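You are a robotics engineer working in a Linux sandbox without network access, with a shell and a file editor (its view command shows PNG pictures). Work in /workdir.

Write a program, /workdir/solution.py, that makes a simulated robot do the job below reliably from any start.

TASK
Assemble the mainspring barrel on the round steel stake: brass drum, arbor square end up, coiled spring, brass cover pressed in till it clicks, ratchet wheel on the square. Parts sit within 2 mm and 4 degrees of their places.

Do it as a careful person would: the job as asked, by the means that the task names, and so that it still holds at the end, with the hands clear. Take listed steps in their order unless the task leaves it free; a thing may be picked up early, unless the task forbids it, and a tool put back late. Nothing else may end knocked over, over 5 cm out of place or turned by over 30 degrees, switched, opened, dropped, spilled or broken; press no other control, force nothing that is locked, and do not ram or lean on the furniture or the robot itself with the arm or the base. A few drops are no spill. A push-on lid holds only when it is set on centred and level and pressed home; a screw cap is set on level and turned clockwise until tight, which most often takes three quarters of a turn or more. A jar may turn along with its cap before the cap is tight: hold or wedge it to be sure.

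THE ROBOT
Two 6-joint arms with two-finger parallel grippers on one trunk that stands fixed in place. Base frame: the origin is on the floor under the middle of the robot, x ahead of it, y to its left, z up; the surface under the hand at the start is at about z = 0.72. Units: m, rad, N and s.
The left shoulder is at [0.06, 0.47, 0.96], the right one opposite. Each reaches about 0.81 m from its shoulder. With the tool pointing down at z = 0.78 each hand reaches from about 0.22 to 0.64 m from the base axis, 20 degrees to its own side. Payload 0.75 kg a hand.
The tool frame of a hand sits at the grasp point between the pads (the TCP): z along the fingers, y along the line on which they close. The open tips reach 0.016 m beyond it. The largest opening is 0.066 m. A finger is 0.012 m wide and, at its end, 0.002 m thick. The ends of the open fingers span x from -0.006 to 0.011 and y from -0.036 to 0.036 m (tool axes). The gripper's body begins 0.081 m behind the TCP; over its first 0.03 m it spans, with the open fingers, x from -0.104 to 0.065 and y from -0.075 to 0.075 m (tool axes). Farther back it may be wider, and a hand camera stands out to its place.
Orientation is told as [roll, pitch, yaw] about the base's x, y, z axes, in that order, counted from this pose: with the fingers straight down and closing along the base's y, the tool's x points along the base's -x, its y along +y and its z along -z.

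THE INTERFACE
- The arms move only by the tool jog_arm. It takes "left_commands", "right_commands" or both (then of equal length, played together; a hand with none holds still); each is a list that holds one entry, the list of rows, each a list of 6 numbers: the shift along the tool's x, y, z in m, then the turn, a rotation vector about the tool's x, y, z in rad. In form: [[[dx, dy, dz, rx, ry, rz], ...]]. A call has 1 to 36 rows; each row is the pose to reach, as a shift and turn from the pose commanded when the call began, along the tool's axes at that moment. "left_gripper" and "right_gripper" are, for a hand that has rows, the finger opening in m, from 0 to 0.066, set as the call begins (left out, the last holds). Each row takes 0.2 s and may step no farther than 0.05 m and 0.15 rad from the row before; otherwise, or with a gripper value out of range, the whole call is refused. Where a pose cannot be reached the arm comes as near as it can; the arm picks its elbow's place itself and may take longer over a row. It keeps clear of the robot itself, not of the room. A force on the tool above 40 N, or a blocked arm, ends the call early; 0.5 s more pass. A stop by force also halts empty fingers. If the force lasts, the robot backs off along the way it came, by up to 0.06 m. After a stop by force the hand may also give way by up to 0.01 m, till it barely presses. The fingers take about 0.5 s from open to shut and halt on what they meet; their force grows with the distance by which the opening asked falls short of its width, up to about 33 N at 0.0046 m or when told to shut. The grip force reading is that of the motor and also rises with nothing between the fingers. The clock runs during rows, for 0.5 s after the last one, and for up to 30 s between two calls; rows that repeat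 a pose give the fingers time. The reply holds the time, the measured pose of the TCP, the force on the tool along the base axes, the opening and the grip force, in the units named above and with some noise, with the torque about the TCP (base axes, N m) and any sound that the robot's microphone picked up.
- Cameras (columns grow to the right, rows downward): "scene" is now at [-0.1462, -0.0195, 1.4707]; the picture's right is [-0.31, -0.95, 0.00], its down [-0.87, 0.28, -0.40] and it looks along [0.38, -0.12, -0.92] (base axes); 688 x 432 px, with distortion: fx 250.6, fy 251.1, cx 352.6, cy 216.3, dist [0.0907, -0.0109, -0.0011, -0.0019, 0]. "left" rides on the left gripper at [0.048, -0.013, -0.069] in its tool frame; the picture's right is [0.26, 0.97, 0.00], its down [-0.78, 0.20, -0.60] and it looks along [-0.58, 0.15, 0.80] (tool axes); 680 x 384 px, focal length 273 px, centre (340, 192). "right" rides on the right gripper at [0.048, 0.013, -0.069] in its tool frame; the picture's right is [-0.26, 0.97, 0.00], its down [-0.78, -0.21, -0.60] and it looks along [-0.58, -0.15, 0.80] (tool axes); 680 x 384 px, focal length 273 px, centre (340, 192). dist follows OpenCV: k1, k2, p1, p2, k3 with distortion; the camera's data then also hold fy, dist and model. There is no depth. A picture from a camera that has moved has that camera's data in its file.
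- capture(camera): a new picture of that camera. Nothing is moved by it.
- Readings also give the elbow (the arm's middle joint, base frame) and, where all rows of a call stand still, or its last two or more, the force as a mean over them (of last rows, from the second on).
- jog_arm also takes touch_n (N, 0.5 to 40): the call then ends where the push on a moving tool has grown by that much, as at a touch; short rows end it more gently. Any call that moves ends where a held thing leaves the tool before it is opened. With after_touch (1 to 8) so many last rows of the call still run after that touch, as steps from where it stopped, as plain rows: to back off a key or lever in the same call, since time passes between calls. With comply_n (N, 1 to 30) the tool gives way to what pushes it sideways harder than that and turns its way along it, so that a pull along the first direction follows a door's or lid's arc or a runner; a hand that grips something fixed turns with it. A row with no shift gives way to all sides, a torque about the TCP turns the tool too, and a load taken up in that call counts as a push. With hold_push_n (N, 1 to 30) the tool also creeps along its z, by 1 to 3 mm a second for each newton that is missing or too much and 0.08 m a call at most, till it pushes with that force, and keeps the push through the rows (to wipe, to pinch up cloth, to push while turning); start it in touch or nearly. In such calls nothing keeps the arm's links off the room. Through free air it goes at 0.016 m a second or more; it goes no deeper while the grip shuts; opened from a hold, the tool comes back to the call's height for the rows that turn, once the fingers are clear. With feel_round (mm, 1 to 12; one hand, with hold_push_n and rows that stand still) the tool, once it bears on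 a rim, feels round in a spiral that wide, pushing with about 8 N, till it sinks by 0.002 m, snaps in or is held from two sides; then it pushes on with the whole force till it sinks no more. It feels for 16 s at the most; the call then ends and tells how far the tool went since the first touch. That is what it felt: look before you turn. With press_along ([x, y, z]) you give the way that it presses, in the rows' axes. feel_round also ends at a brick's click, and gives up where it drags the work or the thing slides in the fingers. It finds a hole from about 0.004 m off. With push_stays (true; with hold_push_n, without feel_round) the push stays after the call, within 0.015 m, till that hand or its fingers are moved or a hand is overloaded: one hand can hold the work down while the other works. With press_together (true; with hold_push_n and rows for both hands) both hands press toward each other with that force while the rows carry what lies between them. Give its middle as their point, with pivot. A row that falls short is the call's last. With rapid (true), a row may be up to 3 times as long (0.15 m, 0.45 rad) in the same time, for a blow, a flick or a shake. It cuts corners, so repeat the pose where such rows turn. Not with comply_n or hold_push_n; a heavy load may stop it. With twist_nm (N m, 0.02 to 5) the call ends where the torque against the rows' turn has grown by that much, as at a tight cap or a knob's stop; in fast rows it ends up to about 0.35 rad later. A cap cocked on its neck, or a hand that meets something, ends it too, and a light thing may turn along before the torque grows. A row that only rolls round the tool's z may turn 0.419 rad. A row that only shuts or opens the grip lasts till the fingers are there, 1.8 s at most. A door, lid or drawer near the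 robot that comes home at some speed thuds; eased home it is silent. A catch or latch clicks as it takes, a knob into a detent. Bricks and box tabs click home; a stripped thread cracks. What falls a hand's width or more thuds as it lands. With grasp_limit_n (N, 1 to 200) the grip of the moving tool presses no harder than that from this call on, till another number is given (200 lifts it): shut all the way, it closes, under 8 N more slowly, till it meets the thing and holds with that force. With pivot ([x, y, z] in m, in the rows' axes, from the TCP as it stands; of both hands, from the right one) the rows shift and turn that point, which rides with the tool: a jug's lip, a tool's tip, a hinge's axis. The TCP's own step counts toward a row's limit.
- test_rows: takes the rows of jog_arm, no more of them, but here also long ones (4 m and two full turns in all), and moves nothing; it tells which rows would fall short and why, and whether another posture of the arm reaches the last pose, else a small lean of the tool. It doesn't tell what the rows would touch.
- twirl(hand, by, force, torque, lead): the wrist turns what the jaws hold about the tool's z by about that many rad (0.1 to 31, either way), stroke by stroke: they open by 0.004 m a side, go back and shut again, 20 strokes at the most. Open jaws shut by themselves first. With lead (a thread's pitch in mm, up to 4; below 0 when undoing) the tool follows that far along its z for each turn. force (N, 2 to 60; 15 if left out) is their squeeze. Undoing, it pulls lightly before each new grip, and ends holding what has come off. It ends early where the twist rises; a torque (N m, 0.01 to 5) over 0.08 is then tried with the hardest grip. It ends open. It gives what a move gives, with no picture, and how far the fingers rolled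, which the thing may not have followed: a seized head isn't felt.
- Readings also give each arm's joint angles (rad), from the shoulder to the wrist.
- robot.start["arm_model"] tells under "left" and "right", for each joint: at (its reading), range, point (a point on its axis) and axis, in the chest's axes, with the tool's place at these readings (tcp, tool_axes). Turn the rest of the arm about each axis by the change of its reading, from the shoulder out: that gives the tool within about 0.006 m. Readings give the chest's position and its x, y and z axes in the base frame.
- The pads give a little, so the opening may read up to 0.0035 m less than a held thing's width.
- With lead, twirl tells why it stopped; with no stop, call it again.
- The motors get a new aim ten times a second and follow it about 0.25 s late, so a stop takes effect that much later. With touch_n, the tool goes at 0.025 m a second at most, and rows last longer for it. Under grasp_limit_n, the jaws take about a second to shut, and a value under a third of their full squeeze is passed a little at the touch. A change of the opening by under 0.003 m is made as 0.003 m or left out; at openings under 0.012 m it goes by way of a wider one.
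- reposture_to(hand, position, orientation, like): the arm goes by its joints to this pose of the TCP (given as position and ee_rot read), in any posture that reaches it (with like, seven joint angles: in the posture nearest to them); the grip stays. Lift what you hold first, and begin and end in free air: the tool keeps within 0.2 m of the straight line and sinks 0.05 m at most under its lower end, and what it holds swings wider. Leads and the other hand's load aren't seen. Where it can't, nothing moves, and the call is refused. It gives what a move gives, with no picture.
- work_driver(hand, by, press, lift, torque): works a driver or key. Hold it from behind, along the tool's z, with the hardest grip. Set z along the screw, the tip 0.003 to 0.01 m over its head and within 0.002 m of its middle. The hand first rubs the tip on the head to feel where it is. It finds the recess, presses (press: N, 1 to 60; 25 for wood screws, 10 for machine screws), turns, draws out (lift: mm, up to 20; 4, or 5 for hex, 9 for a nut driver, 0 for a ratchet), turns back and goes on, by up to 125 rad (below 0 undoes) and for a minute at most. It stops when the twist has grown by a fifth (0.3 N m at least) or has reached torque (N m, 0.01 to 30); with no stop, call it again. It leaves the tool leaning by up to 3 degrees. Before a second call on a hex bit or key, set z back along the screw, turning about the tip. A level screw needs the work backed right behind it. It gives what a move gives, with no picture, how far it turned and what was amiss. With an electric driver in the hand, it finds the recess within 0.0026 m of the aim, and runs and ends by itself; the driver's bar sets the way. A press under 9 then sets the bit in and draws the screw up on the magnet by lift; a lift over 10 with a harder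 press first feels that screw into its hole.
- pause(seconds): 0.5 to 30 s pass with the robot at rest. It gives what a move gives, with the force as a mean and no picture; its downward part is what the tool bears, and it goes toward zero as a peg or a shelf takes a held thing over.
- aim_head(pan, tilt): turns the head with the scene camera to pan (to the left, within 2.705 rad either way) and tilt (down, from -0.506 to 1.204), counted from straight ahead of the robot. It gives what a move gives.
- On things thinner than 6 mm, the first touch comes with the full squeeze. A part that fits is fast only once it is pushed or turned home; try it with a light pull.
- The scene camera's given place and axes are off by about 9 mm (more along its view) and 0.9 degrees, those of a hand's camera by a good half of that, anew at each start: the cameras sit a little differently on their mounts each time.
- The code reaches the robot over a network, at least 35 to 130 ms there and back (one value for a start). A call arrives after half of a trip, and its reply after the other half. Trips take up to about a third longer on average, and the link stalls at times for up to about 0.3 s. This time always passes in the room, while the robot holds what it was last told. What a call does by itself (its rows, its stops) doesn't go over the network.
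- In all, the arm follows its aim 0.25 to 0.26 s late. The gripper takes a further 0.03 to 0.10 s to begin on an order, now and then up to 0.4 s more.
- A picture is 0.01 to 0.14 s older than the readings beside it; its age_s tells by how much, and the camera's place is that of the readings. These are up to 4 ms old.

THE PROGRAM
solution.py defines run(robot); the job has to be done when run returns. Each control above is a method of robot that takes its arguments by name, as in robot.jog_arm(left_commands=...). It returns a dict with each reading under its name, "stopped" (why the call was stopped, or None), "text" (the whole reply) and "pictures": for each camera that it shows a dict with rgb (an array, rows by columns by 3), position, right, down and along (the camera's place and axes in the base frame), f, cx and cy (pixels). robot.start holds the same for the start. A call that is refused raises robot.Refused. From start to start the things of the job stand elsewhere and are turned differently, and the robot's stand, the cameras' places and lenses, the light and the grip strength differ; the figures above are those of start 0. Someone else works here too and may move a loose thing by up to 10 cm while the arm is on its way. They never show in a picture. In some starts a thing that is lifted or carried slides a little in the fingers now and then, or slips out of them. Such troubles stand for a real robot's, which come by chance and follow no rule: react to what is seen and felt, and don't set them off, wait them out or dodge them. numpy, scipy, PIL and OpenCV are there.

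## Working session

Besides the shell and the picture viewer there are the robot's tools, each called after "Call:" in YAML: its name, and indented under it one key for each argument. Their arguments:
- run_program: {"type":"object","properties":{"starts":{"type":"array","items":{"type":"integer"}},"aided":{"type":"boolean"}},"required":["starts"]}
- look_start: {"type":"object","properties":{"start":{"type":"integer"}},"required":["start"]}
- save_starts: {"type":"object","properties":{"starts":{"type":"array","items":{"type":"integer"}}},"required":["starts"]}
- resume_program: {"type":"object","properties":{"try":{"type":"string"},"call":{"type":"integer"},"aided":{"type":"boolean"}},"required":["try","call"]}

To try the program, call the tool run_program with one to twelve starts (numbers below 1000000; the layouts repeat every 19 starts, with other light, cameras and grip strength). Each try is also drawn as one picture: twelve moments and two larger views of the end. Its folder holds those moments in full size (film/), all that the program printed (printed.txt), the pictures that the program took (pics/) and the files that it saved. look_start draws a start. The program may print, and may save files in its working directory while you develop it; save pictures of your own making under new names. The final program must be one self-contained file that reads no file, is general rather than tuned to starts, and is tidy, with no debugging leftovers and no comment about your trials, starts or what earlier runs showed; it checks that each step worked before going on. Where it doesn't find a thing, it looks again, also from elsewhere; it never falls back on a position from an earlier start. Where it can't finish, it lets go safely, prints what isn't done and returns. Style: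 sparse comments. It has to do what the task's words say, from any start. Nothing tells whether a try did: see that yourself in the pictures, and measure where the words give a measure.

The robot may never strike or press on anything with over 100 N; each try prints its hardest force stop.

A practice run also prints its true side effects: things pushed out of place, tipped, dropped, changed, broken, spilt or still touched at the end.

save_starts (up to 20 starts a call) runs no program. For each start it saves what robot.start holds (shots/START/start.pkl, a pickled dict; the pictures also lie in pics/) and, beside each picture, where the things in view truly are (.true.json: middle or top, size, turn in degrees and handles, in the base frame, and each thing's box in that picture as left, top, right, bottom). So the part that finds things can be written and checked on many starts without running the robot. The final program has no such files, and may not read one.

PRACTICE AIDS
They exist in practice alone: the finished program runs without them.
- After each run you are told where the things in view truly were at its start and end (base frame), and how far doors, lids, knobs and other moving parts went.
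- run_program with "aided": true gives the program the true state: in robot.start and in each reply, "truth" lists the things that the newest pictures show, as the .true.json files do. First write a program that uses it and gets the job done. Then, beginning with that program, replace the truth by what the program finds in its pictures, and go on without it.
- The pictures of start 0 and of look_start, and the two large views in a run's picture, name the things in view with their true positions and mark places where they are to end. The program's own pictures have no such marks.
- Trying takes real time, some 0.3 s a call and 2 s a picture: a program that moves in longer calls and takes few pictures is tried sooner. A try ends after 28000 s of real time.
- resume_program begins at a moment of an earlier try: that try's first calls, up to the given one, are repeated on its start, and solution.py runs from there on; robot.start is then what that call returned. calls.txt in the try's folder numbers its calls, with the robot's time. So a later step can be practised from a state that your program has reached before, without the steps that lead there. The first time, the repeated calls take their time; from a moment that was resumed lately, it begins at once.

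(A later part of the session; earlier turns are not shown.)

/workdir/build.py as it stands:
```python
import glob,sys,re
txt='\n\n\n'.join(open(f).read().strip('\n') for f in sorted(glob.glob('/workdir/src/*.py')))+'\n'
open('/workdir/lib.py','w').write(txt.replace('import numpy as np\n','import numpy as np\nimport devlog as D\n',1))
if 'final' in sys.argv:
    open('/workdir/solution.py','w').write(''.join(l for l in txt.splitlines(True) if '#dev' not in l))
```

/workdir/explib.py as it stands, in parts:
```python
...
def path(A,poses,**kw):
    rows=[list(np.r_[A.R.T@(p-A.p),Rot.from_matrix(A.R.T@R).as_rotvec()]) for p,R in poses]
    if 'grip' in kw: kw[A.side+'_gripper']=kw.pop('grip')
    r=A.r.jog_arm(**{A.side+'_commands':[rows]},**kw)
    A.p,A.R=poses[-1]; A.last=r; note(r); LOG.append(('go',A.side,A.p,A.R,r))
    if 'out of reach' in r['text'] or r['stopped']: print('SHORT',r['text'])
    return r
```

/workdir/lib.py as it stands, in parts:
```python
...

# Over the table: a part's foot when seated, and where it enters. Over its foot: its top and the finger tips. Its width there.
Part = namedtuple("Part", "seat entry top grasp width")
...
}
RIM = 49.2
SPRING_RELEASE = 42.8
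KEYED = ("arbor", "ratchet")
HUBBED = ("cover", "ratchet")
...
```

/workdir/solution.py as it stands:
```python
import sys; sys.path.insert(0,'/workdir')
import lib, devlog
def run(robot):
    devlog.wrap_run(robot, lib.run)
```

Call:
run_program:
  starts: [69,70,74,76,77,78,79,80,81,82,83,84]
  aided: true

```text
start 69: the program crashed; ended at 0 s after 0 calls; force stops 0; side effects: none; picture: runs/024_start69/film.png
truly, at the start (base frame, m): toothed barrel drum middle [0.354, 0.185, 0.731], turned 99.0 degrees; barrel arbor middle [0.459, 0.233, 0.758], turned -112.0 degrees; coiled mainspring middle [0.34, -0.21, 0.727], turned -140.0 degrees; ratchet wheel middle [0.377, -0.052, 0.726], turned -147.0 degrees; barrel cover middle [0.523, -0.121, 0.725], turned -101.0 degrees; arbor block middle [0.459, 0.233, 0.731], turned -112.0 degrees; steel parts tray middle [0.61, 0.275, 0.729], turned 92.0 degrees; solder reel middle [0.595, 0.155, 0.732], turned 90.0 degrees; round steel stake middle [0.47, 0.05, 0.735], turned -90.0 degrees; socket switch middle [0.628, 0.034, 0.751], turned to -12.0 degrees (shut -12.0, open 12.0); soldering iron rest middle [0.72, 0.18, 0.736], turned 90.0 degrees
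truly, at the end (base frame, m): toothed barrel drum middle [0.354, 0.185, 0.731], turned 99.0 degrees; barrel arbor middle [0.459, 0.233, 0.758], turned -112.0 degrees; coiled mainspring middle [0.34, -0.21, 0.727], turned -140.0 degrees; ratchet wheel middle [0.377, -0.052, 0.726], turned -147.0 degrees; barrel cover middle [0.523, -0.121, 0.725], turned -101.0 degrees; arbor block middle [0.459, 0.233, 0.731], turned -112.0 degrees; steel parts tray middle [0.61, 0.275, 0.729], turned 92.0 degrees; solder reel middle [0.595, 0.155, 0.732], turned 90.0 degrees; round steel stake middle [0.47, 0.05, 0.735], turned -90.0 degrees; socket switch middle [0.628, 0.034, 0.751], turned to -12.0 degrees (shut -12.0, open 12.0); soldering iron rest middle [0.72, 0.18, 0.736], turned 90.0 degrees
truly, parts that move: socket switch turns from -12 (shut) to 12 (open) degrees: -12 at the start, -12 to -12 on the way, -12 at the end
Traceback (most recent call last):
  File "solution.py", line 2, in <module>
    import lib, devlog
  File "/workdir/lib.py", line 255, in <module>
    "spring": Part(29.7, RIM, 15.0, 10.0, 41.2),
                         ^^^
NameError: name 'RIM' is not defined

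start 70: the program crashed; ended at 0 s after 0 calls; force stops 0; side effects: none; picture: runs/024_start70/film.png
truly, at the start (base frame, m): toothed barrel drum middle [0.315, 0.049, 0.731], turned -21.0 degrees; barrel arbor middle [0.351, 0.236, 0.758], turned -69.0 degrees; coiled mainspring middle [0.427, 0.146, 0.727], turned 159.0 degrees; ratchet wheel middle [0.362, -0.138, 0.726], turned -29.0 degrees; barrel cover middle [0.467, -0.107, 0.725], turned -50.0 degrees; arbor block middle [0.351, 0.236, 0.731], turned -69.0 degrees; solder reel middle [0.545, 0.155, 0.732], turned 90.0 degrees; steel parts tray middle [0.56, 0.275, 0.729], turned 92.0 degrees; round steel stake middle [0.42, 0.05, 0.735], turned -90.0 degrees; socket switch middle [0.578, 0.034, 0.751], turned to -12.0 degrees (shut -12.0, open 12.0); soldering iron rest middle [0.67, 0.18, 0.736], turned 90.0 degrees
truly, at the end (base frame, m): toothed barrel drum middle [0.315, 0.049, 0.731], turned -21.0 degrees; barrel arbor middle [0.351, 0.236, 0.758], turned -69.0 degrees; coiled mainspring middle [0.427, 0.146, 0.727], turned 159.0 degrees; ratchet wheel middle [0.362, -0.138, 0.726], turned -29.0 degrees; barrel cover middle [0.467, -0.107, 0.725], turned -50.0 degrees; arbor block middle [0.351, 0.236, 0.731], turned -69.0 degrees; solder reel middle [0.545, 0.155, 0.732], turned 90.0 degrees; steel parts tray middle [0.56, 0.275, 0.729], turned 92.0 degrees; round steel stake middle [0.42, 0.05, 0.735], turned -90.0 degrees; socket switch middle [0.578, 0.034, 0.751], turned to -12.0 degrees (shut -12.0, open 12.0); soldering iron rest middle [0.67, 0.18, 0.736], turned 90.0 degrees
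truly, parts that move: socket switch turns from -12 (shut) to 12 (open) degrees: -12 at the start, -12 to -12 on the way, -12 at the end
Traceback (most recent call last):
  File "solution.py", line 2, in <module>
    import lib, devlog
  File "/workdir/lib.py", line 255, in <module>
    "spring": Part(29.7, RIM, 15.0, 10.0, 41.2),
                         ^^^
NameError: name 'RIM' is not defined

start 74: the program crashed; ended at 0 s after 0 calls; force stops 0; side effects: none; picture: runs/024_start74/film.png
truly, at the start (base frame, m): toothed barrel drum middle [0.423, 0.205, 0.731], turned 18.0 degrees; barrel arbor middle [0.408, 0.296, 0.758], turned -89.0 degrees; coiled mainspring middle [0.412, -0.024, 0.727], turned 17.0 degrees; ratchet wheel middle [0.543, -0.096, 0.726], turned 55.0 degrees; barrel cover middle [0.303, 0.15, 0.725], turned 29.0 degrees; arbor block middle [0.408, 0.296, 0.731], turned -89.0 degrees; round steel stake middle [0.47, 0.1, 0.735], turned -90.0 degrees; solder reel middle [0.595, 0.205, 0.732], turned 90.0 degrees; steel parts tray middle [0.61, 0.325, 0.729], turned 92.0 degrees; socket switch middle [0.628, 0.085, 0.751], turned to -12.0 degrees (shut -12.0, open 12.0); soldering iron rest middle [0.72, 0.23, 0.736], turned 90.0 degrees
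truly, at the end (base frame, m): toothed barrel drum middle [0.423, 0.205, 0.731], turned 18.0 degrees; barrel arbor middle [0.408, 0.296, 0.758], turned -89.0 degrees; coiled mainspring middle [0.412, -0.024, 0.727], turned 17.0 degrees; ratchet wheel middle [0.543, -0.096, 0.726], turned 55.0 degrees; barrel cover middle [0.303, 0.15, 0.725], turned 29.0 degrees; arbor block middle [0.408, 0.296, 0.731], turned -89.0 degrees; round steel stake middle [0.47, 0.1, 0.735], turned -90.0 degrees; solder reel middle [0.595, 0.205, 0.732], turned 90.0 degrees; steel parts tray middle [0.61, 0.325, 0.729], turned 92.0 degrees; socket switch middle [0.628, 0.085, 0.751], turned to -12.0 degrees (shut -12.0, open 12.0); soldering iron rest middle [0.72, 0.23, 0.736], turned 90.0 degrees
truly, parts that move: socket switch turns from -12 (shut) to 12 (open) degrees: -12 at the start, -12 to -12 on the way, -12 at the end
Traceback (most recent call last):
  File "solution.py", line 2, in <module>
    import lib, devlog
  File "/workdir/lib.py", line 255, in <module>
    "spring": Part(29.7, RIM, 15.0, 10.0, 41.2),
                         ^^^
NameError: name 'RIM' is not defined

start 76: the program crashed; ended at 0 s after 0 calls; force stops 0; side effects: none; picture: runs/024_start76/film.png
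truly, at the start (base frame, m): toothed barrel drum middle [0.315, 0.176, 0.731], turned 76.0 degrees; barrel arbor middle [0.405, 0.2, 0.758], turned -85.0 degrees; coiled mainspring middle [0.44, 0.11, 0.727], turned 66.0 degrees; ratchet wheel middle [0.32, -0.096, 0.726], turned 10.0 degrees; barrel cover middle [0.33, -0.326, 0.725], turned 128.0 degrees; arbor block middle [0.405, 0.2, 0.731], turned -85.0 degrees; round steel stake middle [0.42, 0.0, 0.735], turned -90.0 degrees; solder reel middle [0.545, 0.105, 0.732], turned 90.0 degrees; steel parts tray middle [0.56, 0.225, 0.729], turned 92.0 degrees; socket switch middle [0.578, -0.016, 0.751], turned to -12.0 degrees (shut -12.0, open 12.0); soldering iron rest middle [0.67, 0.13, 0.736], turned 90.0 degrees; lighter button middle [0.687, -0.162, 0.725], slid to -0.0 (shut 0.0, open 0.004)
truly, at the end (base frame, m): toothed barrel drum middle [0.315, 0.176, 0.731], turned 76.0 degrees; barrel arbor middle [0.405, 0.2, 0.758], turned -85.0 degrees; coiled mainspring middle [0.44, 0.11, 0.727], turned 66.0 degrees; ratchet wheel middle [0.32, -0.096, 0.726], turned 10.0 degrees; barrel cover middle [0.33, -0.326, 0.725], turned 128.0 degrees; arbor block middle [0.405, 0.2, 0.731], turned -85.0 degrees; round steel stake middle [0.42, 0.0, 0.735], turned -90.0 degrees; solder reel middle [0.545, 0.105, 0.732], turned 90.0 degrees; steel parts tray middle [0.56, 0.225, 0.729], turned 92.0 degrees; socket switch middle [0.578, -0.016, 0.751], turned to -12.0 degrees (shut -12.0, open 12.0); soldering iron rest middle [0.67, 0.13, 0.736], turned 90.0 degrees; lighter button middle [0.687, -0.162, 0.725], slid to -0.0 (shut 0.0, open 0.004)
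truly, parts that move: socket switch turns from -12 (shut) to 12 (open) degrees: -12 at the start, -12 to -12 on the way, -12 at the end; lighter button slides from 0 (shut) to 4 (open) mm: -0 at the start, -0 to -0 on the way, -0 at the end
Traceback (most recent call last):
  File "solution.py", line 2, in <module>
    import lib, devlog
  File "/workdir/lib.py", line 255, in <module>
    "spring": Part(29.7, RIM, 15.0, 10.0, 41.2),
                         ^^^
NameError: name 'RIM' is not defined

start 77: the program crashed; ended at 0 s after 0 calls; force stops 0; side effects: none; picture: runs/024_start77/film.png
truly, at the start (base frame, m): toothed barrel drum middle [0.397, 0.131, 0.731], turned 168.0 degrees; barrel arbor middle [0.456, 0.241, 0.758], turned -87.0 degrees; coiled mainspring middle [0.334, -0.146, 0.727], turned -38.0 degrees; ratchet wheel middle [0.33, -0.043, 0.726], turned -90.0 degrees; barrel cover middle [0.494, -0.094, 0.725], turned 62.0 degrees; round steel stake middle [0.42, 0.0, 0.735], turned -90.0 degrees; arbor block middle [0.456, 0.241, 0.731], turned -87.0 degrees; solder reel middle [0.545, 0.105, 0.732], turned 90.0 degrees; steel parts tray middle [0.56, 0.225, 0.729], turned 92.0 degrees; socket switch middle [0.578, -0.016, 0.751], turned to -12.0 degrees (shut -12.0, open 12.0)
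truly, at the end (base frame, m): toothed barrel drum middle [0.397, 0.131, 0.731], turned 168.0 degrees; barrel arbor middle [0.456, 0.241, 0.758], turned -87.0 degrees; coiled mainspring middle [0.334, -0.146, 0.727], turned -38.0 degrees; ratchet wheel middle [0.33, -0.043, 0.726], turned -90.0 degrees; barrel cover middle [0.494, -0.094, 0.725], turned 62.0 degrees; round steel stake middle [0.42, 0.0, 0.735], turned -90.0 degrees; arbor block middle [0.456, 0.241, 0.731], turned -87.0 degrees; solder reel middle [0.545, 0.105, 0.732], turned 90.0 degrees; steel parts tray middle [0.56, 0.225, 0.729], turned 92.0 degrees; socket switch middle [0.578, -0.016, 0.751], turned to -12.0 degrees (shut -12.0, open 12.0)
truly, parts that move: socket switch turns from -12 (shut) to 12 (open) degrees: -12 at the start, -12 to -12 on the way, -12 at the end
Traceback (most recent call last):
  File "solution.py", line 2, in <module>
    import lib, devlog
  File "/workdir/lib.py", line 255, in <module>
    "spring": Part(29.7, RIM, 15.0, 10.0, 41.2),
                         ^^^
NameError: name 'RIM' is not defined

start 78: the program crashed; ended at 0 s after 0 calls; force stops 0; side effects: none; picture: runs/024_start78/film.png
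truly, at the start (base frame, m): toothed barrel drum middle [0.417, 0.325, 0.731], turned 115.0 degrees; barrel arbor middle [0.598, 0.337, 0.758], turned -66.0 degrees; coiled mainspring middle [0.432, -0.082, 0.727], turned 81.0 degrees; ratchet wheel middle [0.451, 0.052, 0.726], turned 59.0 degrees; barrel cover middle [0.526, -0.146, 0.725], turned 64.0 degrees; arbor block middle [0.598, 0.337, 0.731], turned -66.0 degrees; round steel stake middle [0.57, 0.1, 0.735], turned -90.0 degrees
truly, at the end (base frame, m): toothed barrel drum middle [0.417, 0.325, 0.731], turned 115.0 degrees; barrel arbor middle [0.598, 0.337, 0.758], turned -66.0 degrees; coiled mainspring middle [0.432, -0.082, 0.727], turned 81.0 degrees; ratchet wheel middle [0.451, 0.052, 0.726], turned 59.0 degrees; barrel cover middle [0.526, -0.146, 0.725], turned 64.0 degrees; arbor block middle [0.598, 0.337, 0.731], turned -66.0 degrees; round steel stake middle [0.57, 0.1, 0.735], turned -90.0 degrees
Traceback (most recent call last):
  File "solution.py", line 2, in <module>
    import lib, devlog
  File "/workdir/lib.py", line 255, in <module>
    "spring": Part(29.7, RIM, 15.0, 10.0, 41.2),
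                         ^^^
NameError: name 'RIM' is not defined

start 79: the program crashed; ended at 0 s after 0 calls; force stops 0; side effects: none; picture: runs/024_start79/film.png
truly, at the start (base frame, m): toothed barrel drum middle [0.292, 0.165, 0.731], turned 74.0 degrees; barrel arbor middle [0.341, 0.284, 0.758], turned -65.0 degrees; coiled mainspring middle [0.337, -0.02, 0.727], turned 67.0 degrees; ratchet wheel middle [0.455, -0.07, 0.726], turned 89.0 degrees; barrel cover middle [0.461, -0.194, 0.725], turned 161.0 degrees; arbor block middle [0.341, 0.284, 0.731], turned -65.0 degrees; round steel stake middle [0.42, 0.1, 0.735], turned -90.0 degrees; solder reel middle [0.545, 0.205, 0.732], turned 90.0 degrees; socket switch middle [0.578, 0.084, 0.751], turned to -12.0 degrees (shut -12.0, open 12.0); steel parts tray middle [0.56, 0.325, 0.729], turned 92.0 degrees
truly, at the end (base frame, m): toothed barrel drum middle [0.292, 0.165, 0.731], turned 74.0 degrees; barrel arbor middle [0.341, 0.284, 0.758], turned -65.0 degrees; coiled mainspring middle [0.337, -0.02, 0.727], turned 67.0 degrees; ratchet wheel middle [0.455, -0.07, 0.726], turned 89.0 degrees; barrel cover middle [0.461, -0.194, 0.725], turned 161.0 degrees; arbor block middle [0.341, 0.284, 0.731], turned -65.0 degrees; round steel stake middle [0.42, 0.1, 0.735], turned -90.0 degrees; solder reel middle [0.545, 0.205, 0.732], turned 90.0 degrees; socket switch middle [0.578, 0.084, 0.751], turned to -12.0 degrees (shut -12.0, open 12.0); steel parts tray middle [0.56, 0.325, 0.729], turned 92.0 degrees
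truly, parts that move: socket switch turns from -12 (shut) to 12 (open) degrees: -12 at the start, -12 to -12 on the way, -12 at the end
Traceback (most recent call last):
  File "solution.py", line 2, in <module>
    import lib, devlog
  File "/workdir/lib.py", line 255, in <module>
    "spring": Part(29.7, RIM, 15.0, 10.0, 41.2),
                         ^^^
NameError: name 'RIM' is not defined

start 80: the program crashed; ended at 0 s after 0 calls; force stops 0; side effects: none; picture: runs/024_start80/film.png
truly, at the start (base frame, m): toothed barrel drum middle [0.484, 0.101, 0.731], turned -149.0 degrees; barrel arbor middle [0.389, 0.21, 0.758], turned -125.0 degrees; coiled mainspring middle [0.522, -0.296, 0.727], turned 107.0 degrees; ratchet wheel middle [0.435, -0.112, 0.726], turned -153.0 degrees; barrel cover middle [0.375, 0.092, 0.725], turned 21.0 degrees; round steel stake middle [0.47, 0.0, 0.735], turned -90.0 degrees; arbor block middle [0.389, 0.21, 0.731], turned -125.0 degrees; socket switch middle [0.628, -0.015, 0.751], turned to -12.0 degrees (shut -12.0, open 12.0); solder reel middle [0.595, 0.105, 0.732], turned 90.0 degrees; steel parts tray middle [0.61, 0.225, 0.729], turned 92.0 degrees; lighter button middle [0.737, -0.162, 0.725], slid to -0.0 (shut 0.0, open 0.004)
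truly, at the end (base frame, m): toothed barrel drum middle [0.484, 0.101, 0.731], turned -149.0 degrees; barrel arbor middle [0.389, 0.21, 0.758], turned -125.0 degrees; coiled mainspring middle [0.522, -0.296, 0.727], turned 107.0 degrees; ratchet wheel middle [0.435, -0.112, 0.726], turned -153.0 degrees; barrel cover middle [0.375, 0.092, 0.725], turned 21.0 degrees; round steel stake middle [0.47, 0.0, 0.735], turned -90.0 degrees; arbor block middle [0.389, 0.21, 0.731], turned -125.0 degrees; socket switch middle [0.628, -0.015, 0.751], turned to -12.0 degrees (shut -12.0, open 12.0); solder reel middle [0.595, 0.105, 0.732], turned 90.0 degrees; steel parts tray middle [0.61, 0.225, 0.729], turned 92.0 degrees; lighter button middle [0.737, -0.162, 0.725], slid to -0.0 (shut 0.0, open 0.004)
truly, parts that move: socket switch turns from -12 (shut) to 12 (open) degrees: -12 at the start, -12 to -12 on the way, -12 at the end; lighter button slides from 0 (shut) to 4 (open) mm: -0 at the start, -0 to -0 on the way, -0 at the end
Traceback (most recent call last):
  File "solution.py", line 2, in <module>
    import lib, devlog
  File "/workdir/lib.py", line 255, in <module>
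    "spring": Part(29.7, RIM, 15.0, 10.0, 41.2),
                         ^^^
NameError: name 'RIM' is not defined

start 81: the program crashed; ended at 0 s after 0 calls; force stops 0; side effects: none; picture: runs/024_start81/film.png
truly, at the start (base frame, m): toothed barrel drum middle [0.572, 0.211, 0.731], turned -91.0 degrees; barrel arbor middle [0.474, 0.266, 0.758], turned -71.0 degrees; coiled mainspring middle [0.371, 0.166, 0.727], turned 38.0 degrees; ratchet wheel middle [0.505, -0.018, 0.726], turned -178.0 degrees; barrel cover middle [0.412, -0.05, 0.725], turned -31.0 degrees; arbor block middle [0.474, 0.266, 0.731], turned -71.0 degrees; round steel stake middle [0.52, 0.1, 0.735], turned -90.0 degrees; solder reel middle [0.645, 0.205, 0.732], turned 90.0 degrees; steel parts tray middle [0.66, 0.325, 0.729], turned 92.0 degrees; socket switch middle [0.678, 0.085, 0.751], turned to -12.0 degrees (shut -12.0, open 12.0); soldering iron rest middle [0.77, 0.23, 0.736], turned 90.0 degrees
truly, at the end (base frame, m): toothed barrel drum middle [0.572, 0.211, 0.731], turned -91.0 degrees; barrel arbor middle [0.474, 0.266, 0.758], turned -71.0 degrees; coiled mainspring middle [0.371, 0.166, 0.727], turned 38.0 degrees; ratchet wheel middle [0.505, -0.018, 0.726], turned -178.0 degrees; barrel cover middle [0.412, -0.05, 0.725], turned -31.0 degrees; arbor block middle [0.474, 0.266, 0.731], turned -71.0 degrees; round steel stake middle [0.52, 0.1, 0.735], turned -90.0 degrees; solder reel middle [0.645, 0.205, 0.732], turned 90.0 degrees; steel parts tray middle [0.66, 0.325, 0.729], turned 92.0 degrees; socket switch middle [0.678, 0.085, 0.751], turned to -12.0 degrees (shut -12.0, open 12.0); soldering iron rest middle [0.77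, 0.23, 0.736], turned 90.0 degrees
truly, parts that move: socket switch turns from -12 (shut) to 12 (open) degrees: -12 at the start, -12 to -12 on the way, -12 at the end
Traceback (most recent call last):
  File "solution.py", line 2, in <module>
    import lib, devlog
  File "/workdir/lib.py", line 255, in <module>
    "spring": Part(29.7, RIM, 15.0, 10.0, 41.2),
                         ^^^
NameError: name 'RIM' is not defined

start 82: the program crashed; ended at 0 s after 0 calls; force stops 0; side effects: none; picture: runs/024_start82/film.png
truly, at the start (base frame, m): toothed barrel drum middle [0.532, -0.175, 0.731], turned -22.0 degrees; barrel arbor middle [0.52, 0.19, 0.758], turned -85.0 degrees; coiled mainspring middle [0.437, 0.216, 0.727], turned -9.0 degrees; ratchet wheel middle [0.413, -0.259, 0.726], turned -69.0 degrees; barrel cover middle [0.429, -0.117, 0.725], turned -88.0 degrees; arbor block middle [0.52, 0.19, 0.731], turned -85.0 degrees; round steel stake middle [0.52, 0.0, 0.735], turned -90.0 degrees; solder reel middle [0.645, 0.105, 0.732], turned 90.0 degrees; socket switch middle [0.678, -0.015, 0.751], turned to -12.0 degrees (shut -12.0, open 12.0); steel parts tray middle [0.66, 0.225, 0.729], turned 92.0 degrees
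truly, at the end (base frame, m): toothed barrel drum middle [0.532, -0.175, 0.731], turned -22.0 degrees; barrel arbor middle [0.52, 0.19, 0.758], turned -85.0 degrees; coiled mainspring middle [0.437, 0.216, 0.727], turned -9.0 degrees; ratchet wheel middle [0.413, -0.259, 0.726], turned -69.0 degrees; barrel cover middle [0.429, -0.117, 0.725], turned -88.0 degrees; arbor block middle [0.52, 0.19, 0.731], turned -85.0 degrees; round steel stake middle [0.52, 0.0, 0.735], turned -90.0 degrees; solder reel middle [0.645, 0.105, 0.732], turned 90.0 degrees; socket switch middle [0.678, -0.015, 0.751], turned to -12.0 degrees (shut -12.0, open 12.0); steel parts tray middle [0.66, 0.225, 0.729], turned 92.0 degrees
truly, parts that move: socket switch turns from -12 (shut) to 12 (open) degrees: -12 at the start, -12 to -12 on the way, -12 at the end
Traceback (most recent call last):
  File "solution.py", line 2, in <module>
    import lib, devlog
  File "/workdir/lib.py", line 255, in <module>
    "spring": Part(29.7, RIM, 15.0, 10.0, 41.2),
                         ^^^
NameError: name 'RIM' is not defined

start 83: the program crashed; ended at 0 s after 0 calls; force stops 0; side effects: none; picture: runs/024_start83/film.png
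truly, at the start (base frame, m): toothed barrel drum middle [0.319, 0.261, 0.731], turned -142.0 degrees; barrel arbor middle [0.256, 0.385, 0.758], turned -90.0 degrees; coiled mainspring middle [0.29, -0.115, 0.727], turned -94.0 degrees; ratchet wheel middle [0.265, -0.03, 0.726], turned -122.0 degrees; barrel cover middle [0.279, 0.064, 0.725], turned 12.0 degrees; round steel stake middle [0.37, 0.15, 0.735], turned -90.0 degrees; socket switch middle [0.528, 0.134, 0.751], turned to -12.0 degrees (shut -12.0, open 12.0); arbor block middle [0.256, 0.385, 0.731], turned -90.0 degrees; solder reel middle [0.495, 0.255, 0.732], turned 90.0 degrees; steel parts tray middle [0.51, 0.375, 0.729], turned 92.0 degrees; lighter button middle [0.637, -0.012, 0.725], slid to -0.0 (shut 0.0, open 0.004); soldering iron rest middle [0.62, 0.28, 0.736], turned 90.0 degrees; orange lighter middle [0.673, -0.014, 0.725], turned -174.0 degrees
truly, at the end (base frame, m): toothed barrel drum middle [0.319, 0.261, 0.731], turned -142.0 degrees; barrel arbor middle [0.256, 0.385, 0.758], turned -90.0 degrees; coiled mainspring middle [0.29, -0.115, 0.727], turned -94.0 degrees; ratchet wheel middle [0.265, -0.03, 0.726], turned -122.0 degrees; barrel cover middle [0.279, 0.064, 0.725], turned 12.0 degrees; round steel stake middle [0.37, 0.15, 0.735], turned -90.0 degrees; socket switch middle [0.528, 0.134, 0.751], turned to -12.0 degrees (shut -12.0, open 12.0); arbor block middle [0.256, 0.385, 0.731], turned -90.0 degrees; solder reel middle [0.495, 0.255, 0.732], turned 90.0 degrees; steel parts tray middle [0.51, 0.375, 0.729], turned 92.0 degrees; lighter button middle [0.637, -0.012, 0.725], slid to -0.0 (shut 0.0, open 0.004); soldering iron rest middle [0.62, 0.28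, 0.736], turned 90.0 degrees; orange lighter middle [0.673, -0.014, 0.725], turned -174.0 degrees
truly, parts that move: socket switch turns from -12 (shut) to 12 (open) degrees: -12 at the start, -12 to -12 on the way, -12 at the end; lighter button slides from 0 (shut) to 4 (open) mm: -0 at the start, -0 to -0 on the way, -0 at the end
Traceback (most recent call last):
  File "solution.py", line 2, in <module>
    import lib, devlog
  File "/workdir/lib.py", line 255, in <module>
    "spring": Part(29.7, RIM, 15.0, 10.0, 41.2),
                         ^^^
NameError: name 'RIM' is not defined

start 84: the program crashed; ended at 0 s after 0 calls; force stops 0; side effects: none; picture: runs/024_start84/film.png
truly, at the start (base frame, m): toothed barrel drum middle [0.405, -0.102, 0.731], turned -18.0 degrees; barrel arbor middle [0.332, 0.2, 0.758], turned -58.0 degrees; coiled mainspring middle [0.426, 0.142, 0.727], turned 158.0 degrees; ratchet wheel middle [0.403, -0.264, 0.726], turned -107.0 degrees; barrel cover middle [0.301, 0.016, 0.725], turned 7.0 degrees; arbor block middle [0.332, 0.2, 0.731], turned -58.0 degrees; round steel stake middle [0.42, 0.0, 0.735], turned -90.0 degrees; solder reel middle [0.545, 0.105, 0.732], turned 90.0 degrees; steel parts tray middle [0.56, 0.225, 0.729], turned 92.0 degrees; socket switch middle [0.578, -0.016, 0.751], turned to -12.0 degrees (shut -12.0, open 12.0); soldering iron rest middle [0.67, 0.13, 0.736], turned 90.0 degrees
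truly, at the end (base frame, m): toothed barrel drum middle [0.405, -0.102, 0.731], turned -18.0 degrees; barrel arbor middle [0.332, 0.2, 0.758], turned -58.0 degrees; coiled mainspring middle [0.426, 0.142, 0.727], turned 158.0 degrees; ratchet wheel middle [0.403, -0.264, 0.726], turned -107.0 degrees; barrel cover middle [0.301, 0.016, 0.725], turned 7.0 degrees; arbor block middle [0.332, 0.2, 0.731], turned -58.0 degrees; round steel stake middle [0.42, 0.0, 0.735], turned -90.0 degrees; solder reel middle [0.545, 0.105, 0.732], turned 90.0 degrees; steel parts tray middle [0.56, 0.225, 0.729], turned 92.0 degrees; socket switch middle [0.578, -0.016, 0.751], turned to -12.0 degrees (shut -12.0, open 12.0); soldering iron rest middle [0.67, 0.13, 0.736], turned 90.0 degrees
truly, parts that move: socket switch turns from -12 (shut) to 12 (open) degrees: -12 at the start, -12 to -12 on the way, -12 at the end
Traceback (most recent call last):
  File "solution.py", line 2, in <module>
    import lib, devlog
  File "/workdir/lib.py", line 255, in <module>
    "spring": Part(29.7, RIM, 15.0, 10.0, 41.2),
                         ^^^
NameError: name 'RIM' is not defined
```

```bash
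cd /workdir; python3 - <<'E'
import sys; sys.path.insert(0,'tmp'); from ed import sub
sub('b2_parts.py','RIM = 49.2\nSPRING_RELEASE = 42.8\n','')
sub('b2_parts.py','# Over the table: a part','RIM, SPRING_RELEASE = 49.2, 42.8\n# Over the table: a part')
E
python3 build.py; python3 -c "import lib; print('ok')"; python3 -m pyflakes lib.py 2>&1 | head
```

```text
ok
python3.13: No module named pyflakes
```

Call:
run_program:
  starts: [69,70,74,76,77,78,79,80,81,82,83,84]
  aided: true

```text
start 69: the program ran to its end; ended at 459 s after 306 calls; force stops 0; side effects: none; picture: runs/025_start69/film.png
truly, at the start (base frame, m): toothed barrel drum middle [0.354, 0.185, 0.731], turned 99.0 degrees; barrel arbor middle [0.459, 0.233, 0.758], turned -112.0 degrees; coiled mainspring middle [0.34, -0.21, 0.727], turned -140.0 degrees; ratchet wheel middle [0.377, -0.052, 0.726], turned -147.0 degrees; barrel cover middle [0.523, -0.121, 0.725], turned -101.0 degrees; arbor block middle [0.459, 0.233, 0.731], turned -112.0 degrees; steel parts tray middle [0.61, 0.275, 0.729], turned 92.0 degrees; solder reel middle [0.595, 0.155, 0.732], turned 90.0 degrees; round steel stake middle [0.47, 0.05, 0.735], turned -90.0 degrees; socket switch middle [0.628, 0.034, 0.751], turned to -12.0 degrees (shut -12.0, open 12.0); soldering iron rest middle [0.72, 0.18, 0.736], turned 90.0 degrees
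truly, at the end (base frame, m): toothed barrel drum middle [0.47, 0.05, 0.757], turned 48.0 degrees; barrel arbor middle [0.47, 0.05, 0.766], turned -165.0 degrees; ratchet wheel middle [0.47, 0.05, 0.783], turned 106.0 degrees; barrel cover middle [0.47, 0.05, 0.772], turned -162.0 degrees; tub lid middle [0.588, -0.675, 0.756], turned 90.0 degrees; black screw tub middle [0.588, -0.675, 0.739], turned 90.0 degrees; arbor block middle [0.458, 0.234, 0.731], turned -113.0 degrees; steel parts tray middle [0.61, 0.275, 0.729], turned 92.0 degrees
truly, parts that move: socket switch turns from -12 (shut) to 12 (open) degrees: -12 at the start, -12 to -12 on the way, -12 at the end; meter dial turns from 0 (shut) to -100 (open) degrees: -0 at the start, -0 to -0 on the way, -0 at the end
trouble: the right arm stopped short: stopped in row 4 (right hand): the held t
The barrel is assembled.

start 70: the program ran to its end; ended at 487 s after 319 calls; force stops 0; side effects: none; picture: runs/025_start70/film.png
truly, at the start (base frame, m): toothed barrel drum middle [0.315, 0.049, 0.731], turned -21.0 degrees; barrel arbor middle [0.351, 0.236, 0.758], turned -69.0 degrees; coiled mainspring middle [0.427, 0.146, 0.727], turned 159.0 degrees; ratchet wheel middle [0.362, -0.138, 0.726], turned -29.0 degrees; barrel cover middle [0.467, -0.107, 0.725], turned -50.0 degrees; arbor block middle [0.351, 0.236, 0.731], turned -69.0 degrees; solder reel middle [0.545, 0.155, 0.732], turned 90.0 degrees; steel parts tray middle [0.56, 0.275, 0.729], turned 92.0 degrees; round steel stake middle [0.42, 0.05, 0.735], turned -90.0 degrees; socket switch middle [0.578, 0.034, 0.751], turned to -12.0 degrees (shut -12.0, open 12.0); soldering iron rest middle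 [0.67, 0.18, 0.736], turned 90.0 degrees
truly, at the end (base frame, m): toothed barrel drum middle [0.42, 0.049, 0.757], turned -93.0 degrees; barrel arbor middle [0.42, 0.049, 0.766], turned -98.0 degrees; ratchet wheel middle [0.421, 0.049, 0.783], turned -8.0 degrees; barrel cover middle [0.42, 0.049, 0.772], turned -35.0 degrees; tub lid middle [0.538, -0.675, 0.756], turned 90.0 degrees; black screw tub middle [0.538, -0.675, 0.739], turned 90.0 degrees; arbor block middle [0.35, 0.237, 0.731], turned -70.0 degrees; steel parts tray middle [0.56, 0.275, 0.729], turned 92.0 degrees
truly, parts that move: socket switch turns from -12 (shut) to 12 (open) degrees: -12 at the start, -12 to -12 on the way, -12 at the end
trouble: the drum was not found
The barrel is assembled.

start 74: the program ran to its end; ended at 397 s after 278 calls; force stops 0; side effects: none; picture: runs/025_start74/film.png
truly, at the start (base frame, m): toothed barrel drum middle [0.423, 0.205, 0.731], turned 18.0 degrees; barrel arbor middle [0.408, 0.296, 0.758], turned -89.0 degrees; coiled mainspring middle [0.412, -0.024, 0.727], turned 17.0 degrees; ratchet wheel middle [0.543, -0.096, 0.726], turned 55.0 degrees; barrel cover middle [0.303, 0.15, 0.725], turned 29.0 degrees; arbor block middle [0.408, 0.296, 0.731], turned -89.0 degrees; round steel stake middle [0.47, 0.1, 0.735], turned -90.0 degrees; solder reel middle [0.595, 0.205, 0.732], turned 90.0 degrees; steel parts tray middle [0.61, 0.325, 0.729], turned 92.0 degrees; socket switch middle [0.628, 0.085, 0.751], turned to -12.0 degrees (shut -12.0, open 12.0); soldering iron rest middle [0.72, 0.23, 0.736], turned 90.0 degrees
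truly, at the end (base frame, m): toothed barrel drum middle [0.468, 0.101, 0.757], turned -3.0 degrees; barrel arbor middle [0.468, 0.101, 0.766], turned -107.0 degrees; ratchet wheel middle [0.468, 0.101, 0.783], turned 74.0 degrees; barrel cover middle [0.468, 0.101, 0.772], turned 27.0 degrees; tub lid middle [0.588, -0.625, 0.756], turned 90.0 degrees; black screw tub middle [0.588, -0.625, 0.739], turned 90.0 degrees; arbor block middle [0.408, 0.296, 0.731], turned -89.0 degrees; steel parts tray middle [0.61, 0.325, 0.729], turned 92.0 degrees
truly, parts that move: socket switch turns from -12 (shut) to 12 (open) degrees: -12 at the start, -12 to -12 on the way, -12 at the end; lighter button slides from 0 (shut) to 4 (open) mm: -0 at the start, -0 to -0 on the way, -0 at the end; meter dial turns from 0 (shut) to -100 (open) degrees: -0 at the start, -0 to -0 on the way, -0 at the end
The barrel is assembled.

start 76: the program ran to its end; ended at 391 s after 274 calls; force stops 0; side effects: none; picture: runs/025_start76/film.png
truly, at the start (base frame, m): toothed barrel drum middle [0.315, 0.176, 0.731], turned 76.0 degrees; barrel arbor middle [0.405, 0.2, 0.758], turned -85.0 degrees; coiled mainspring middle [0.44, 0.11, 0.727], turned 66.0 degrees; ratchet wheel middle [0.32, -0.096, 0.726], turned 10.0 degrees; barrel cover middle [0.33, -0.326, 0.725], turned 128.0 degrees; arbor block middle [0.405, 0.2, 0.731], turned -85.0 degrees; round steel stake middle [0.42, 0.0, 0.735], turned -90.0 degrees; solder reel middle [0.545, 0.105, 0.732], turned 90.0 degrees; steel parts tray middle [0.56, 0.225, 0.729], turned 92.0 degrees; socket switch middle [0.578, -0.016, 0.751], turned to -12.0 degrees (shut -12.0, open 12.0); soldering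 iron rest middle [0.67, 0.13, 0.736], turned 90.0 degrees; lighter button middle [0.687, -0.162, 0.725], slid to -0.0 (shut 0.0, open 0.004)
truly, at the end (base frame, m): toothed barrel drum middle [0.42, -0.001, 0.757], turned 27.0 degrees; barrel arbor middle [0.42, -0.001, 0.766], turned -121.0 degrees; ratchet wheel middle [0.42, -0.001, 0.783], turned 59.0 degrees; barrel cover middle [0.42, -0.001, 0.772], turned -147.0 degrees; tub lid middle [0.538, -0.725, 0.756], turned 90.0 degrees; black screw tub middle [0.538, -0.725, 0.739], turned 90.0 degrees; arbor block middle [0.406, 0.2, 0.731], turned -85.0 degrees; steel parts tray middle [0.56, 0.225, 0.729], turned 92.0 degrees
truly, parts that move: socket switch turns from -12 (shut) to 12 (open) degrees: -12 at the start, -12 to -12 on the way, -12 at the end; lighter button slides from 0 (shut) to 4 (open) mm: -0 at the start, -0 to -0 on the way, -0 at the end
The barrel is assembled.

start 77: the program ran to its end; ended at 497 s after 322 calls; force stops 0; side effects: none; picture: runs/025_start77/film.png
truly, at the start (base frame, m): toothed barrel drum middle [0.397, 0.131, 0.731], turned 168.0 degrees; barrel arbor middle [0.456, 0.241, 0.758], turned -87.0 degrees; coiled mainspring middle [0.334, -0.146, 0.727], turned -38.0 degrees; ratchet wheel middle [0.33, -0.043, 0.726], turned -90.0 degrees; barrel cover middle [0.494, -0.094, 0.725], turned 62.0 degrees; round steel stake middle [0.42, 0.0, 0.735], turned -90.0 degrees; arbor block middle [0.456, 0.241, 0.731], turned -87.0 degrees; solder reel middle [0.545, 0.105, 0.732], turned 90.0 degrees; steel parts tray middle [0.56, 0.225, 0.729], turned 92.0 degrees; socket switch middle [0.578, -0.016, 0.751], turned to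 -12.0 degrees (shut -12.0, open 12.0)
truly, at the end (base frame, m): toothed barrel drum middle [0.421, -0.002, 0.757], turned 61.0 degrees; barrel arbor middle [0.421, -0.002, 0.766], turned -141.0 degrees; ratchet wheel middle [0.422, -0.002, 0.783], turned -51.0 degrees; barrel cover middle [0.421, -0.002, 0.772], turned -101.0 degrees; tub lid middle [0.538, -0.725, 0.756], turned 90.0 degrees; black screw tub middle [0.538, -0.725, 0.739], turned 90.0 degrees; arbor block middle [0.456, 0.239, 0.731], turned -87.0 degrees; steel parts tray middle [0.56, 0.225, 0.729], turned 92.0 degrees
truly, parts that move: socket switch turns from -12 (shut) to 12 (open) degrees: -12 at the start, -12 to -12 on the way, -12 at the end; meter dial turns from 0 (shut) to -100 (open) degrees: -0 at the start, -0 to -0 on the way, -0 at the end
trouble: the drum was not found
The barrel is assembled.

start 78: the program ran to its end; ended at 471 s after 310 calls; force stops 0; side effects: none; picture: runs/025_start78/film.png
truly, at the start (base frame, m): toothed barrel drum middle [0.417, 0.325, 0.731], turned 115.0 degrees; barrel arbor middle [0.598, 0.337, 0.758], turned -66.0 degrees; coiled mainspring middle [0.432, -0.082, 0.727], turned 81.0 degrees; ratchet wheel middle [0.451, 0.052, 0.726], turned 59.0 degrees; barrel cover middle [0.526, -0.146, 0.725], turned 64.0 degrees; arbor block middle [0.598, 0.337, 0.731], turned -66.0 degrees; round steel stake middle [0.57, 0.1, 0.735], turned -90.0 degrees
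truly, at the end (base frame, m): toothed barrel drum middle [0.571, 0.099, 0.757], turned 48.0 degrees; barrel arbor middle [0.571, 0.099, 0.766], turned -99.0 degrees; ratchet wheel middle [0.571, 0.099, 0.783], turned -10.0 degrees; barrel cover middle [0.571, 0.099, 0.772], turned 93.0 degrees; arbor block middle [0.599, 0.336, 0.731], turned -66.0 degrees; tub lid middle [0.688, -0.625, 0.756], turned 90.0 degrees; black screw tub middle [0.688, -0.625, 0.739], turned 90.0 degrees
truly, parts that move: socket switch turns from -12 (shut) to 12 (open) degrees: -12 at the start, -12 to -12 on the way, -12 at the end
The barrel is assembled.

start 79: the program ran to its end; ended at 505 s after 331 calls; force stops 0; side effects: none; picture: runs/025_start79/film.png
truly, at the start (base frame, m): toothed barrel drum middle [0.292, 0.165, 0.731], turned 74.0 degrees; barrel arbor middle [0.341, 0.284, 0.758], turned -65.0 degrees; coiled mainspring middle [0.337, -0.02, 0.727], turned 67.0 degrees; ratchet wheel middle [0.455, -0.07, 0.726], turned 89.0 degrees; barrel cover middle [0.461, -0.194, 0.725], turned 161.0 degrees; arbor block middle [0.341, 0.284, 0.731], turned -65.0 degrees; round steel stake middle [0.42, 0.1, 0.735], turned -90.0 degrees; solder reel middle [0.545, 0.205, 0.732], turned 90.0 degrees; socket switch middle [0.578, 0.084, 0.751], turned to -12.0 degrees (shut -12.0, open 12.0); steel parts tray middle [0.56, 0.325, 0.729], turned 92.0 degrees
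truly, at the end (base frame, m): toothed barrel drum middle [0.42, 0.1, 0.757], turned 58.0 degrees; barrel arbor middle [0.42, 0.099, 0.766], turned -94.0 degrees; coiled mainspring middle [0.419, 0.099, 0.757], turned 106.0 degrees; ratchet wheel middle [0.455, -0.07, 0.726], turned 89.0 degrees; barrel cover middle [0.345, 0.157, 0.725], turned -7.0 degrees; tub lid middle [0.538, -0.625, 0.756], turned 90.0 degrees; black screw tub middle [0.538, -0.625, 0.739], turned 90.0 degrees; arbor block middle [0.342, 0.283, 0.731], turned -65.0 degrees; steel parts tray middle [0.56, 0.325, 0.729], turned 92.0 degrees; solder reel middle [0.545, 0.205, 0.732], turned 90.0 degrees
truly, parts that move: socket switch turns from -12 (shut) to 12 (open) degrees: -12 at the start, -12 to -12 on the way, -12 at the end; lighter button slides from 0 (shut) to 4 (open) mm: -0 at the start, -0 to -0 on the way, -0 at the end
trouble: the cover was not found
trouble: the stake was not found
trouble: the stake was not found
trouble: the cover has slid to the very tips of the fingers
trouble: the stake was not found
trouble: the stake was not found
trouble: the cover has slid to the very tips of the fingers
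trouble: the left arm stopped short: stopped in row 16 (left hand): the held th
Not done: cover, ratchet, because the stake was not found.

start 80: the program ran to its end; ended at 504 s after 326 calls; force stops 0; side effects: none; picture: runs/025_start80/film.png
truly, at the start (base frame, m): toothed barrel drum middle [0.484, 0.101, 0.731], turned -149.0 degrees; barrel arbor middle [0.389, 0.21, 0.758], turned -125.0 degrees; coiled mainspring middle [0.522, -0.296, 0.727], turned 107.0 degrees; ratchet wheel middle [0.435, -0.112, 0.726], turned -153.0 degrees; barrel cover middle [0.375, 0.092, 0.725], turned 21.0 degrees; round steel stake middle [0.47, 0.0, 0.735], turned -90.0 degrees; arbor block middle [0.389, 0.21, 0.731], turned -125.0 degrees; socket switch middle [0.628, -0.015, 0.751], turned to -12.0 degrees (shut -12.0, open 12.0); solder reel middle [0.595, 0.105, 0.732], turned 90.0 degrees; steel parts tray middle [0.61, 0.225, 0.729], turned 92.0 degrees; lighter button middle [0.737, -0.162, 0.725], slid to -0.0 (shut 0.0, open 0.004)
truly, at the end (base frame, m): toothed barrel drum middle [0.471, 0.0, 0.757], turned -37.0 degrees; barrel arbor middle [0.471, 0.0, 0.766], turned -168.0 degrees; ratchet wheel middle [0.471, -0.001, 0.783], turned 12.0 degrees; barrel cover middle [0.471, 0.0, 0.772], turned 0.0 degrees; tub lid middle [0.588, -0.725, 0.756], turned 90.0 degrees; black screw tub middle [0.588, -0.725, 0.739], turned 90.0 degrees; arbor block middle [0.389, 0.209, 0.731], turned -125.0 degrees
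truly, parts that move: socket switch turns from -12 (shut) to 12 (open) degrees: -12 at the start, -12 to -12 on the way, -12 at the end; lighter button slides from 0 (shut) to 4 (open) mm: -0 at the start, -0 to -0 on the way, -0 at the end
The barrel is assembled.

start 81: the program ran to its end; ended at 420 s after 285 calls; force stops 0; side effects: none; picture: runs/025_start81/film.png
truly, at the start (base frame, m): toothed barrel drum middle [0.572, 0.211, 0.731], turned -91.0 degrees; barrel arbor middle [0.474, 0.266, 0.758], turned -71.0 degrees; coiled mainspring middle [0.371, 0.166, 0.727], turned 38.0 degrees; ratchet wheel middle [0.505, -0.018, 0.726], turned -178.0 degrees; barrel cover middle [0.412, -0.05, 0.725], turned -31.0 degrees; arbor block middle [0.474, 0.266, 0.731], turned -71.0 degrees; round steel stake middle [0.52, 0.1, 0.735], turned -90.0 degrees; solder reel middle [0.645, 0.205, 0.732], turned 90.0 degrees; steel parts tray middle [0.66, 0.325, 0.729], turned 92.0 degrees; socket switch middle [0.678, 0.085, 0.751], turned to -12.0 degrees (shut -12.0, open 12.0); soldering iron rest middle [0.77, 0.23, 0.736], turned 90.0 degrees
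truly, at the end (base frame, m): toothed barrel drum middle [0.519, 0.1, 0.757], turned 42.0 degrees; barrel arbor middle [0.52, 0.1, 0.766], turned -102.0 degrees; ratchet wheel middle [0.52, 0.1, 0.783], turned 168.0 degrees; barrel cover middle [0.519, 0.1, 0.772], turned -6.0 degrees; tub lid middle [0.638, -0.625, 0.756], turned 90.0 degrees; black screw tub middle [0.638, -0.625, 0.739], turned 90.0 degrees; arbor block middle [0.473, 0.266, 0.731], turned -71.0 degrees; steel parts tray middle [0.66, 0.325, 0.729], turned 92.0 degrees
truly, parts that move: socket switch turns from -12 (shut) to 12 (open) degrees: -12 at the start, -12 to -12 on the way, -12 at the end
trouble: the drum was not found
The barrel is assembled.

start 82: the program ran to its end; ended at 556 s after 366 calls; force stops 0; side effects: none; picture: runs/025_start82/film.png
truly, at the start (base frame, m): toothed barrel drum middle [0.532, -0.175, 0.731], turned -22.0 degrees; barrel arbor middle [0.52, 0.19, 0.758], turned -85.0 degrees; coiled mainspring middle [0.437, 0.216, 0.727], turned -9.0 degrees; ratchet wheel middle [0.413, -0.259, 0.726], turned -69.0 degrees; barrel cover middle [0.429, -0.117, 0.725], turned -88.0 degrees; arbor block middle [0.52, 0.19, 0.731], turned -85.0 degrees; round steel stake middle [0.52, 0.0, 0.735], turned -90.0 degrees; solder reel middle [0.645, 0.105, 0.732], turned 90.0 degrees; socket switch middle [0.678, -0.015, 0.751], turned to -12.0 degrees (shut -12.0, open 12.0); steel parts tray middle [0.66, 0.225, 0.729], turned 92.0 degrees
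truly, at the end (base frame, m): toothed barrel drum middle [0.521, -0.001, 0.757], turned 164.0 degrees; barrel arbor middle [0.521, -0.001, 0.766], turned -127.0 degrees; ratchet wheel middle [0.522, -0.001, 0.783], turned 143.0 degrees; barrel cover middle [0.521, -0.001, 0.772], turned 147.0 degrees; tub lid middle [0.638, -0.725, 0.756], turned 90.0 degrees; black screw tub middle [0.638, -0.725, 0.739], turned 90.0 degrees
truly, parts that move: socket switch turns from -12 (shut) to 12 (open) degrees: -12 at the start, -12 to -12 on the way, -12 at the end; red power button slides from 0 (shut) to 3 (open) mm: -0 at the start, -0 to -0 on the way, -0 at the end
The barrel is assembled.

start 83: the program ran to its end; ended at 326 s after 240 calls; force stops 0; side effects: none; picture: runs/025_start83/film.png
truly, at the start (base frame, m): toothed barrel drum middle [0.319, 0.261, 0.731], turned -142.0 degrees; barrel arbor middle [0.256, 0.385, 0.758], turned -90.0 degrees; coiled mainspring middle [0.29, -0.115, 0.727], turned -94.0 degrees; ratchet wheel middle [0.265, -0.03, 0.726], turned -122.0 degrees; barrel cover middle [0.279, 0.064, 0.725], turned 12.0 degrees; round steel stake middle [0.37, 0.15, 0.735], turned -90.0 degrees; socket switch middle [0.528, 0.134, 0.751], turned to -12.0 degrees (shut -12.0, open 12.0); arbor block middle [0.256, 0.385, 0.731], turned -90.0 degrees; solder reel middle [0.495, 0.255, 0.732], turned 90.0 degrees; steel parts tray middle [0.51, 0.375, 0.729], turned 92.0 degrees; lighter button middle [0.637, -0.012, 0.725], slid to -0.0 (shut 0.0, open 0.004); soldering iron rest middle [0.62, 0.28, 0.736], turned 90.0 degrees; orange lighter middle [0.673, -0.014, 0.725], turned -174.0 degrees
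truly, at the end (base frame, m): 
truly, parts that move: socket switch turns from -12 (shut) to 12 (open) degrees: -12 at the start, -12 to -12 on the way, -12 at the end; lighter button slides from 0 (shut) to 4 (open) mm: -0 at the start, -0 to -0 on the way, -0 at the end; clock recess bush turns from -3 (shut) to 3 (open) degrees: -0 at the start, -0 to -0 on the way, -0 at the end
The barrel is assembled.

start 84: the program ran to its end; ended at 542 s after 350 calls; force stops 0; side effects: none; picture: runs/025_start84/film.png
truly, at the start (base frame, m): toothed barrel drum middle [0.405, -0.102, 0.731], turned -18.0 degrees; barrel arbor middle [0.332, 0.2, 0.758], turned -58.0 degrees; coiled mainspring middle [0.426, 0.142, 0.727], turned 158.0 degrees; ratchet wheel middle [0.403, -0.264, 0.726], turned -107.0 degrees; barrel cover middle [0.301, 0.016, 0.725], turned 7.0 degrees; arbor block middle [0.332, 0.2, 0.731], turned -58.0 degrees; round steel stake middle [0.42, 0.0, 0.735], turned -90.0 degrees; solder reel middle [0.545, 0.105, 0.732], turned 90.0 degrees; steel parts tray middle [0.56, 0.225, 0.729], turned 92.0 degrees; socket switch middle [0.578, -0.016, 0.751], turned to -12.0 degrees (shut -12.0, open 12.0); soldering iron rest middle [0.67, 0.13, 0.736], turned 90.0 degrees
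truly, at the end (base frame, m): toothed barrel drum middle [0.42, -0.001, 0.757], turned 6.0 degrees; barrel arbor middle [0.42, -0.001, 0.766], turned -77.0 degrees; ratchet wheel middle [0.42, -0.001, 0.783], turned -77.0 degrees; barrel cover middle [0.42, -0.001, 0.772], turned -19.0 degrees; tub lid middle [0.538, -0.725, 0.756], turned 90.0 degrees; black screw tub middle [0.538, -0.725, 0.739], turned 90.0 degrees; arbor block middle [0.331, 0.198, 0.731], turned -58.0 degrees; steel parts tray middle [0.56, 0.225, 0.729], turned 92.0 degrees
truly, parts that move: socket switch turns from -12 (shut) to 12 (open) degrees: -12 at the start, -12 to -12 on the way, -12 at the end
trouble: the drum was not found
The barrel is assembled.
```

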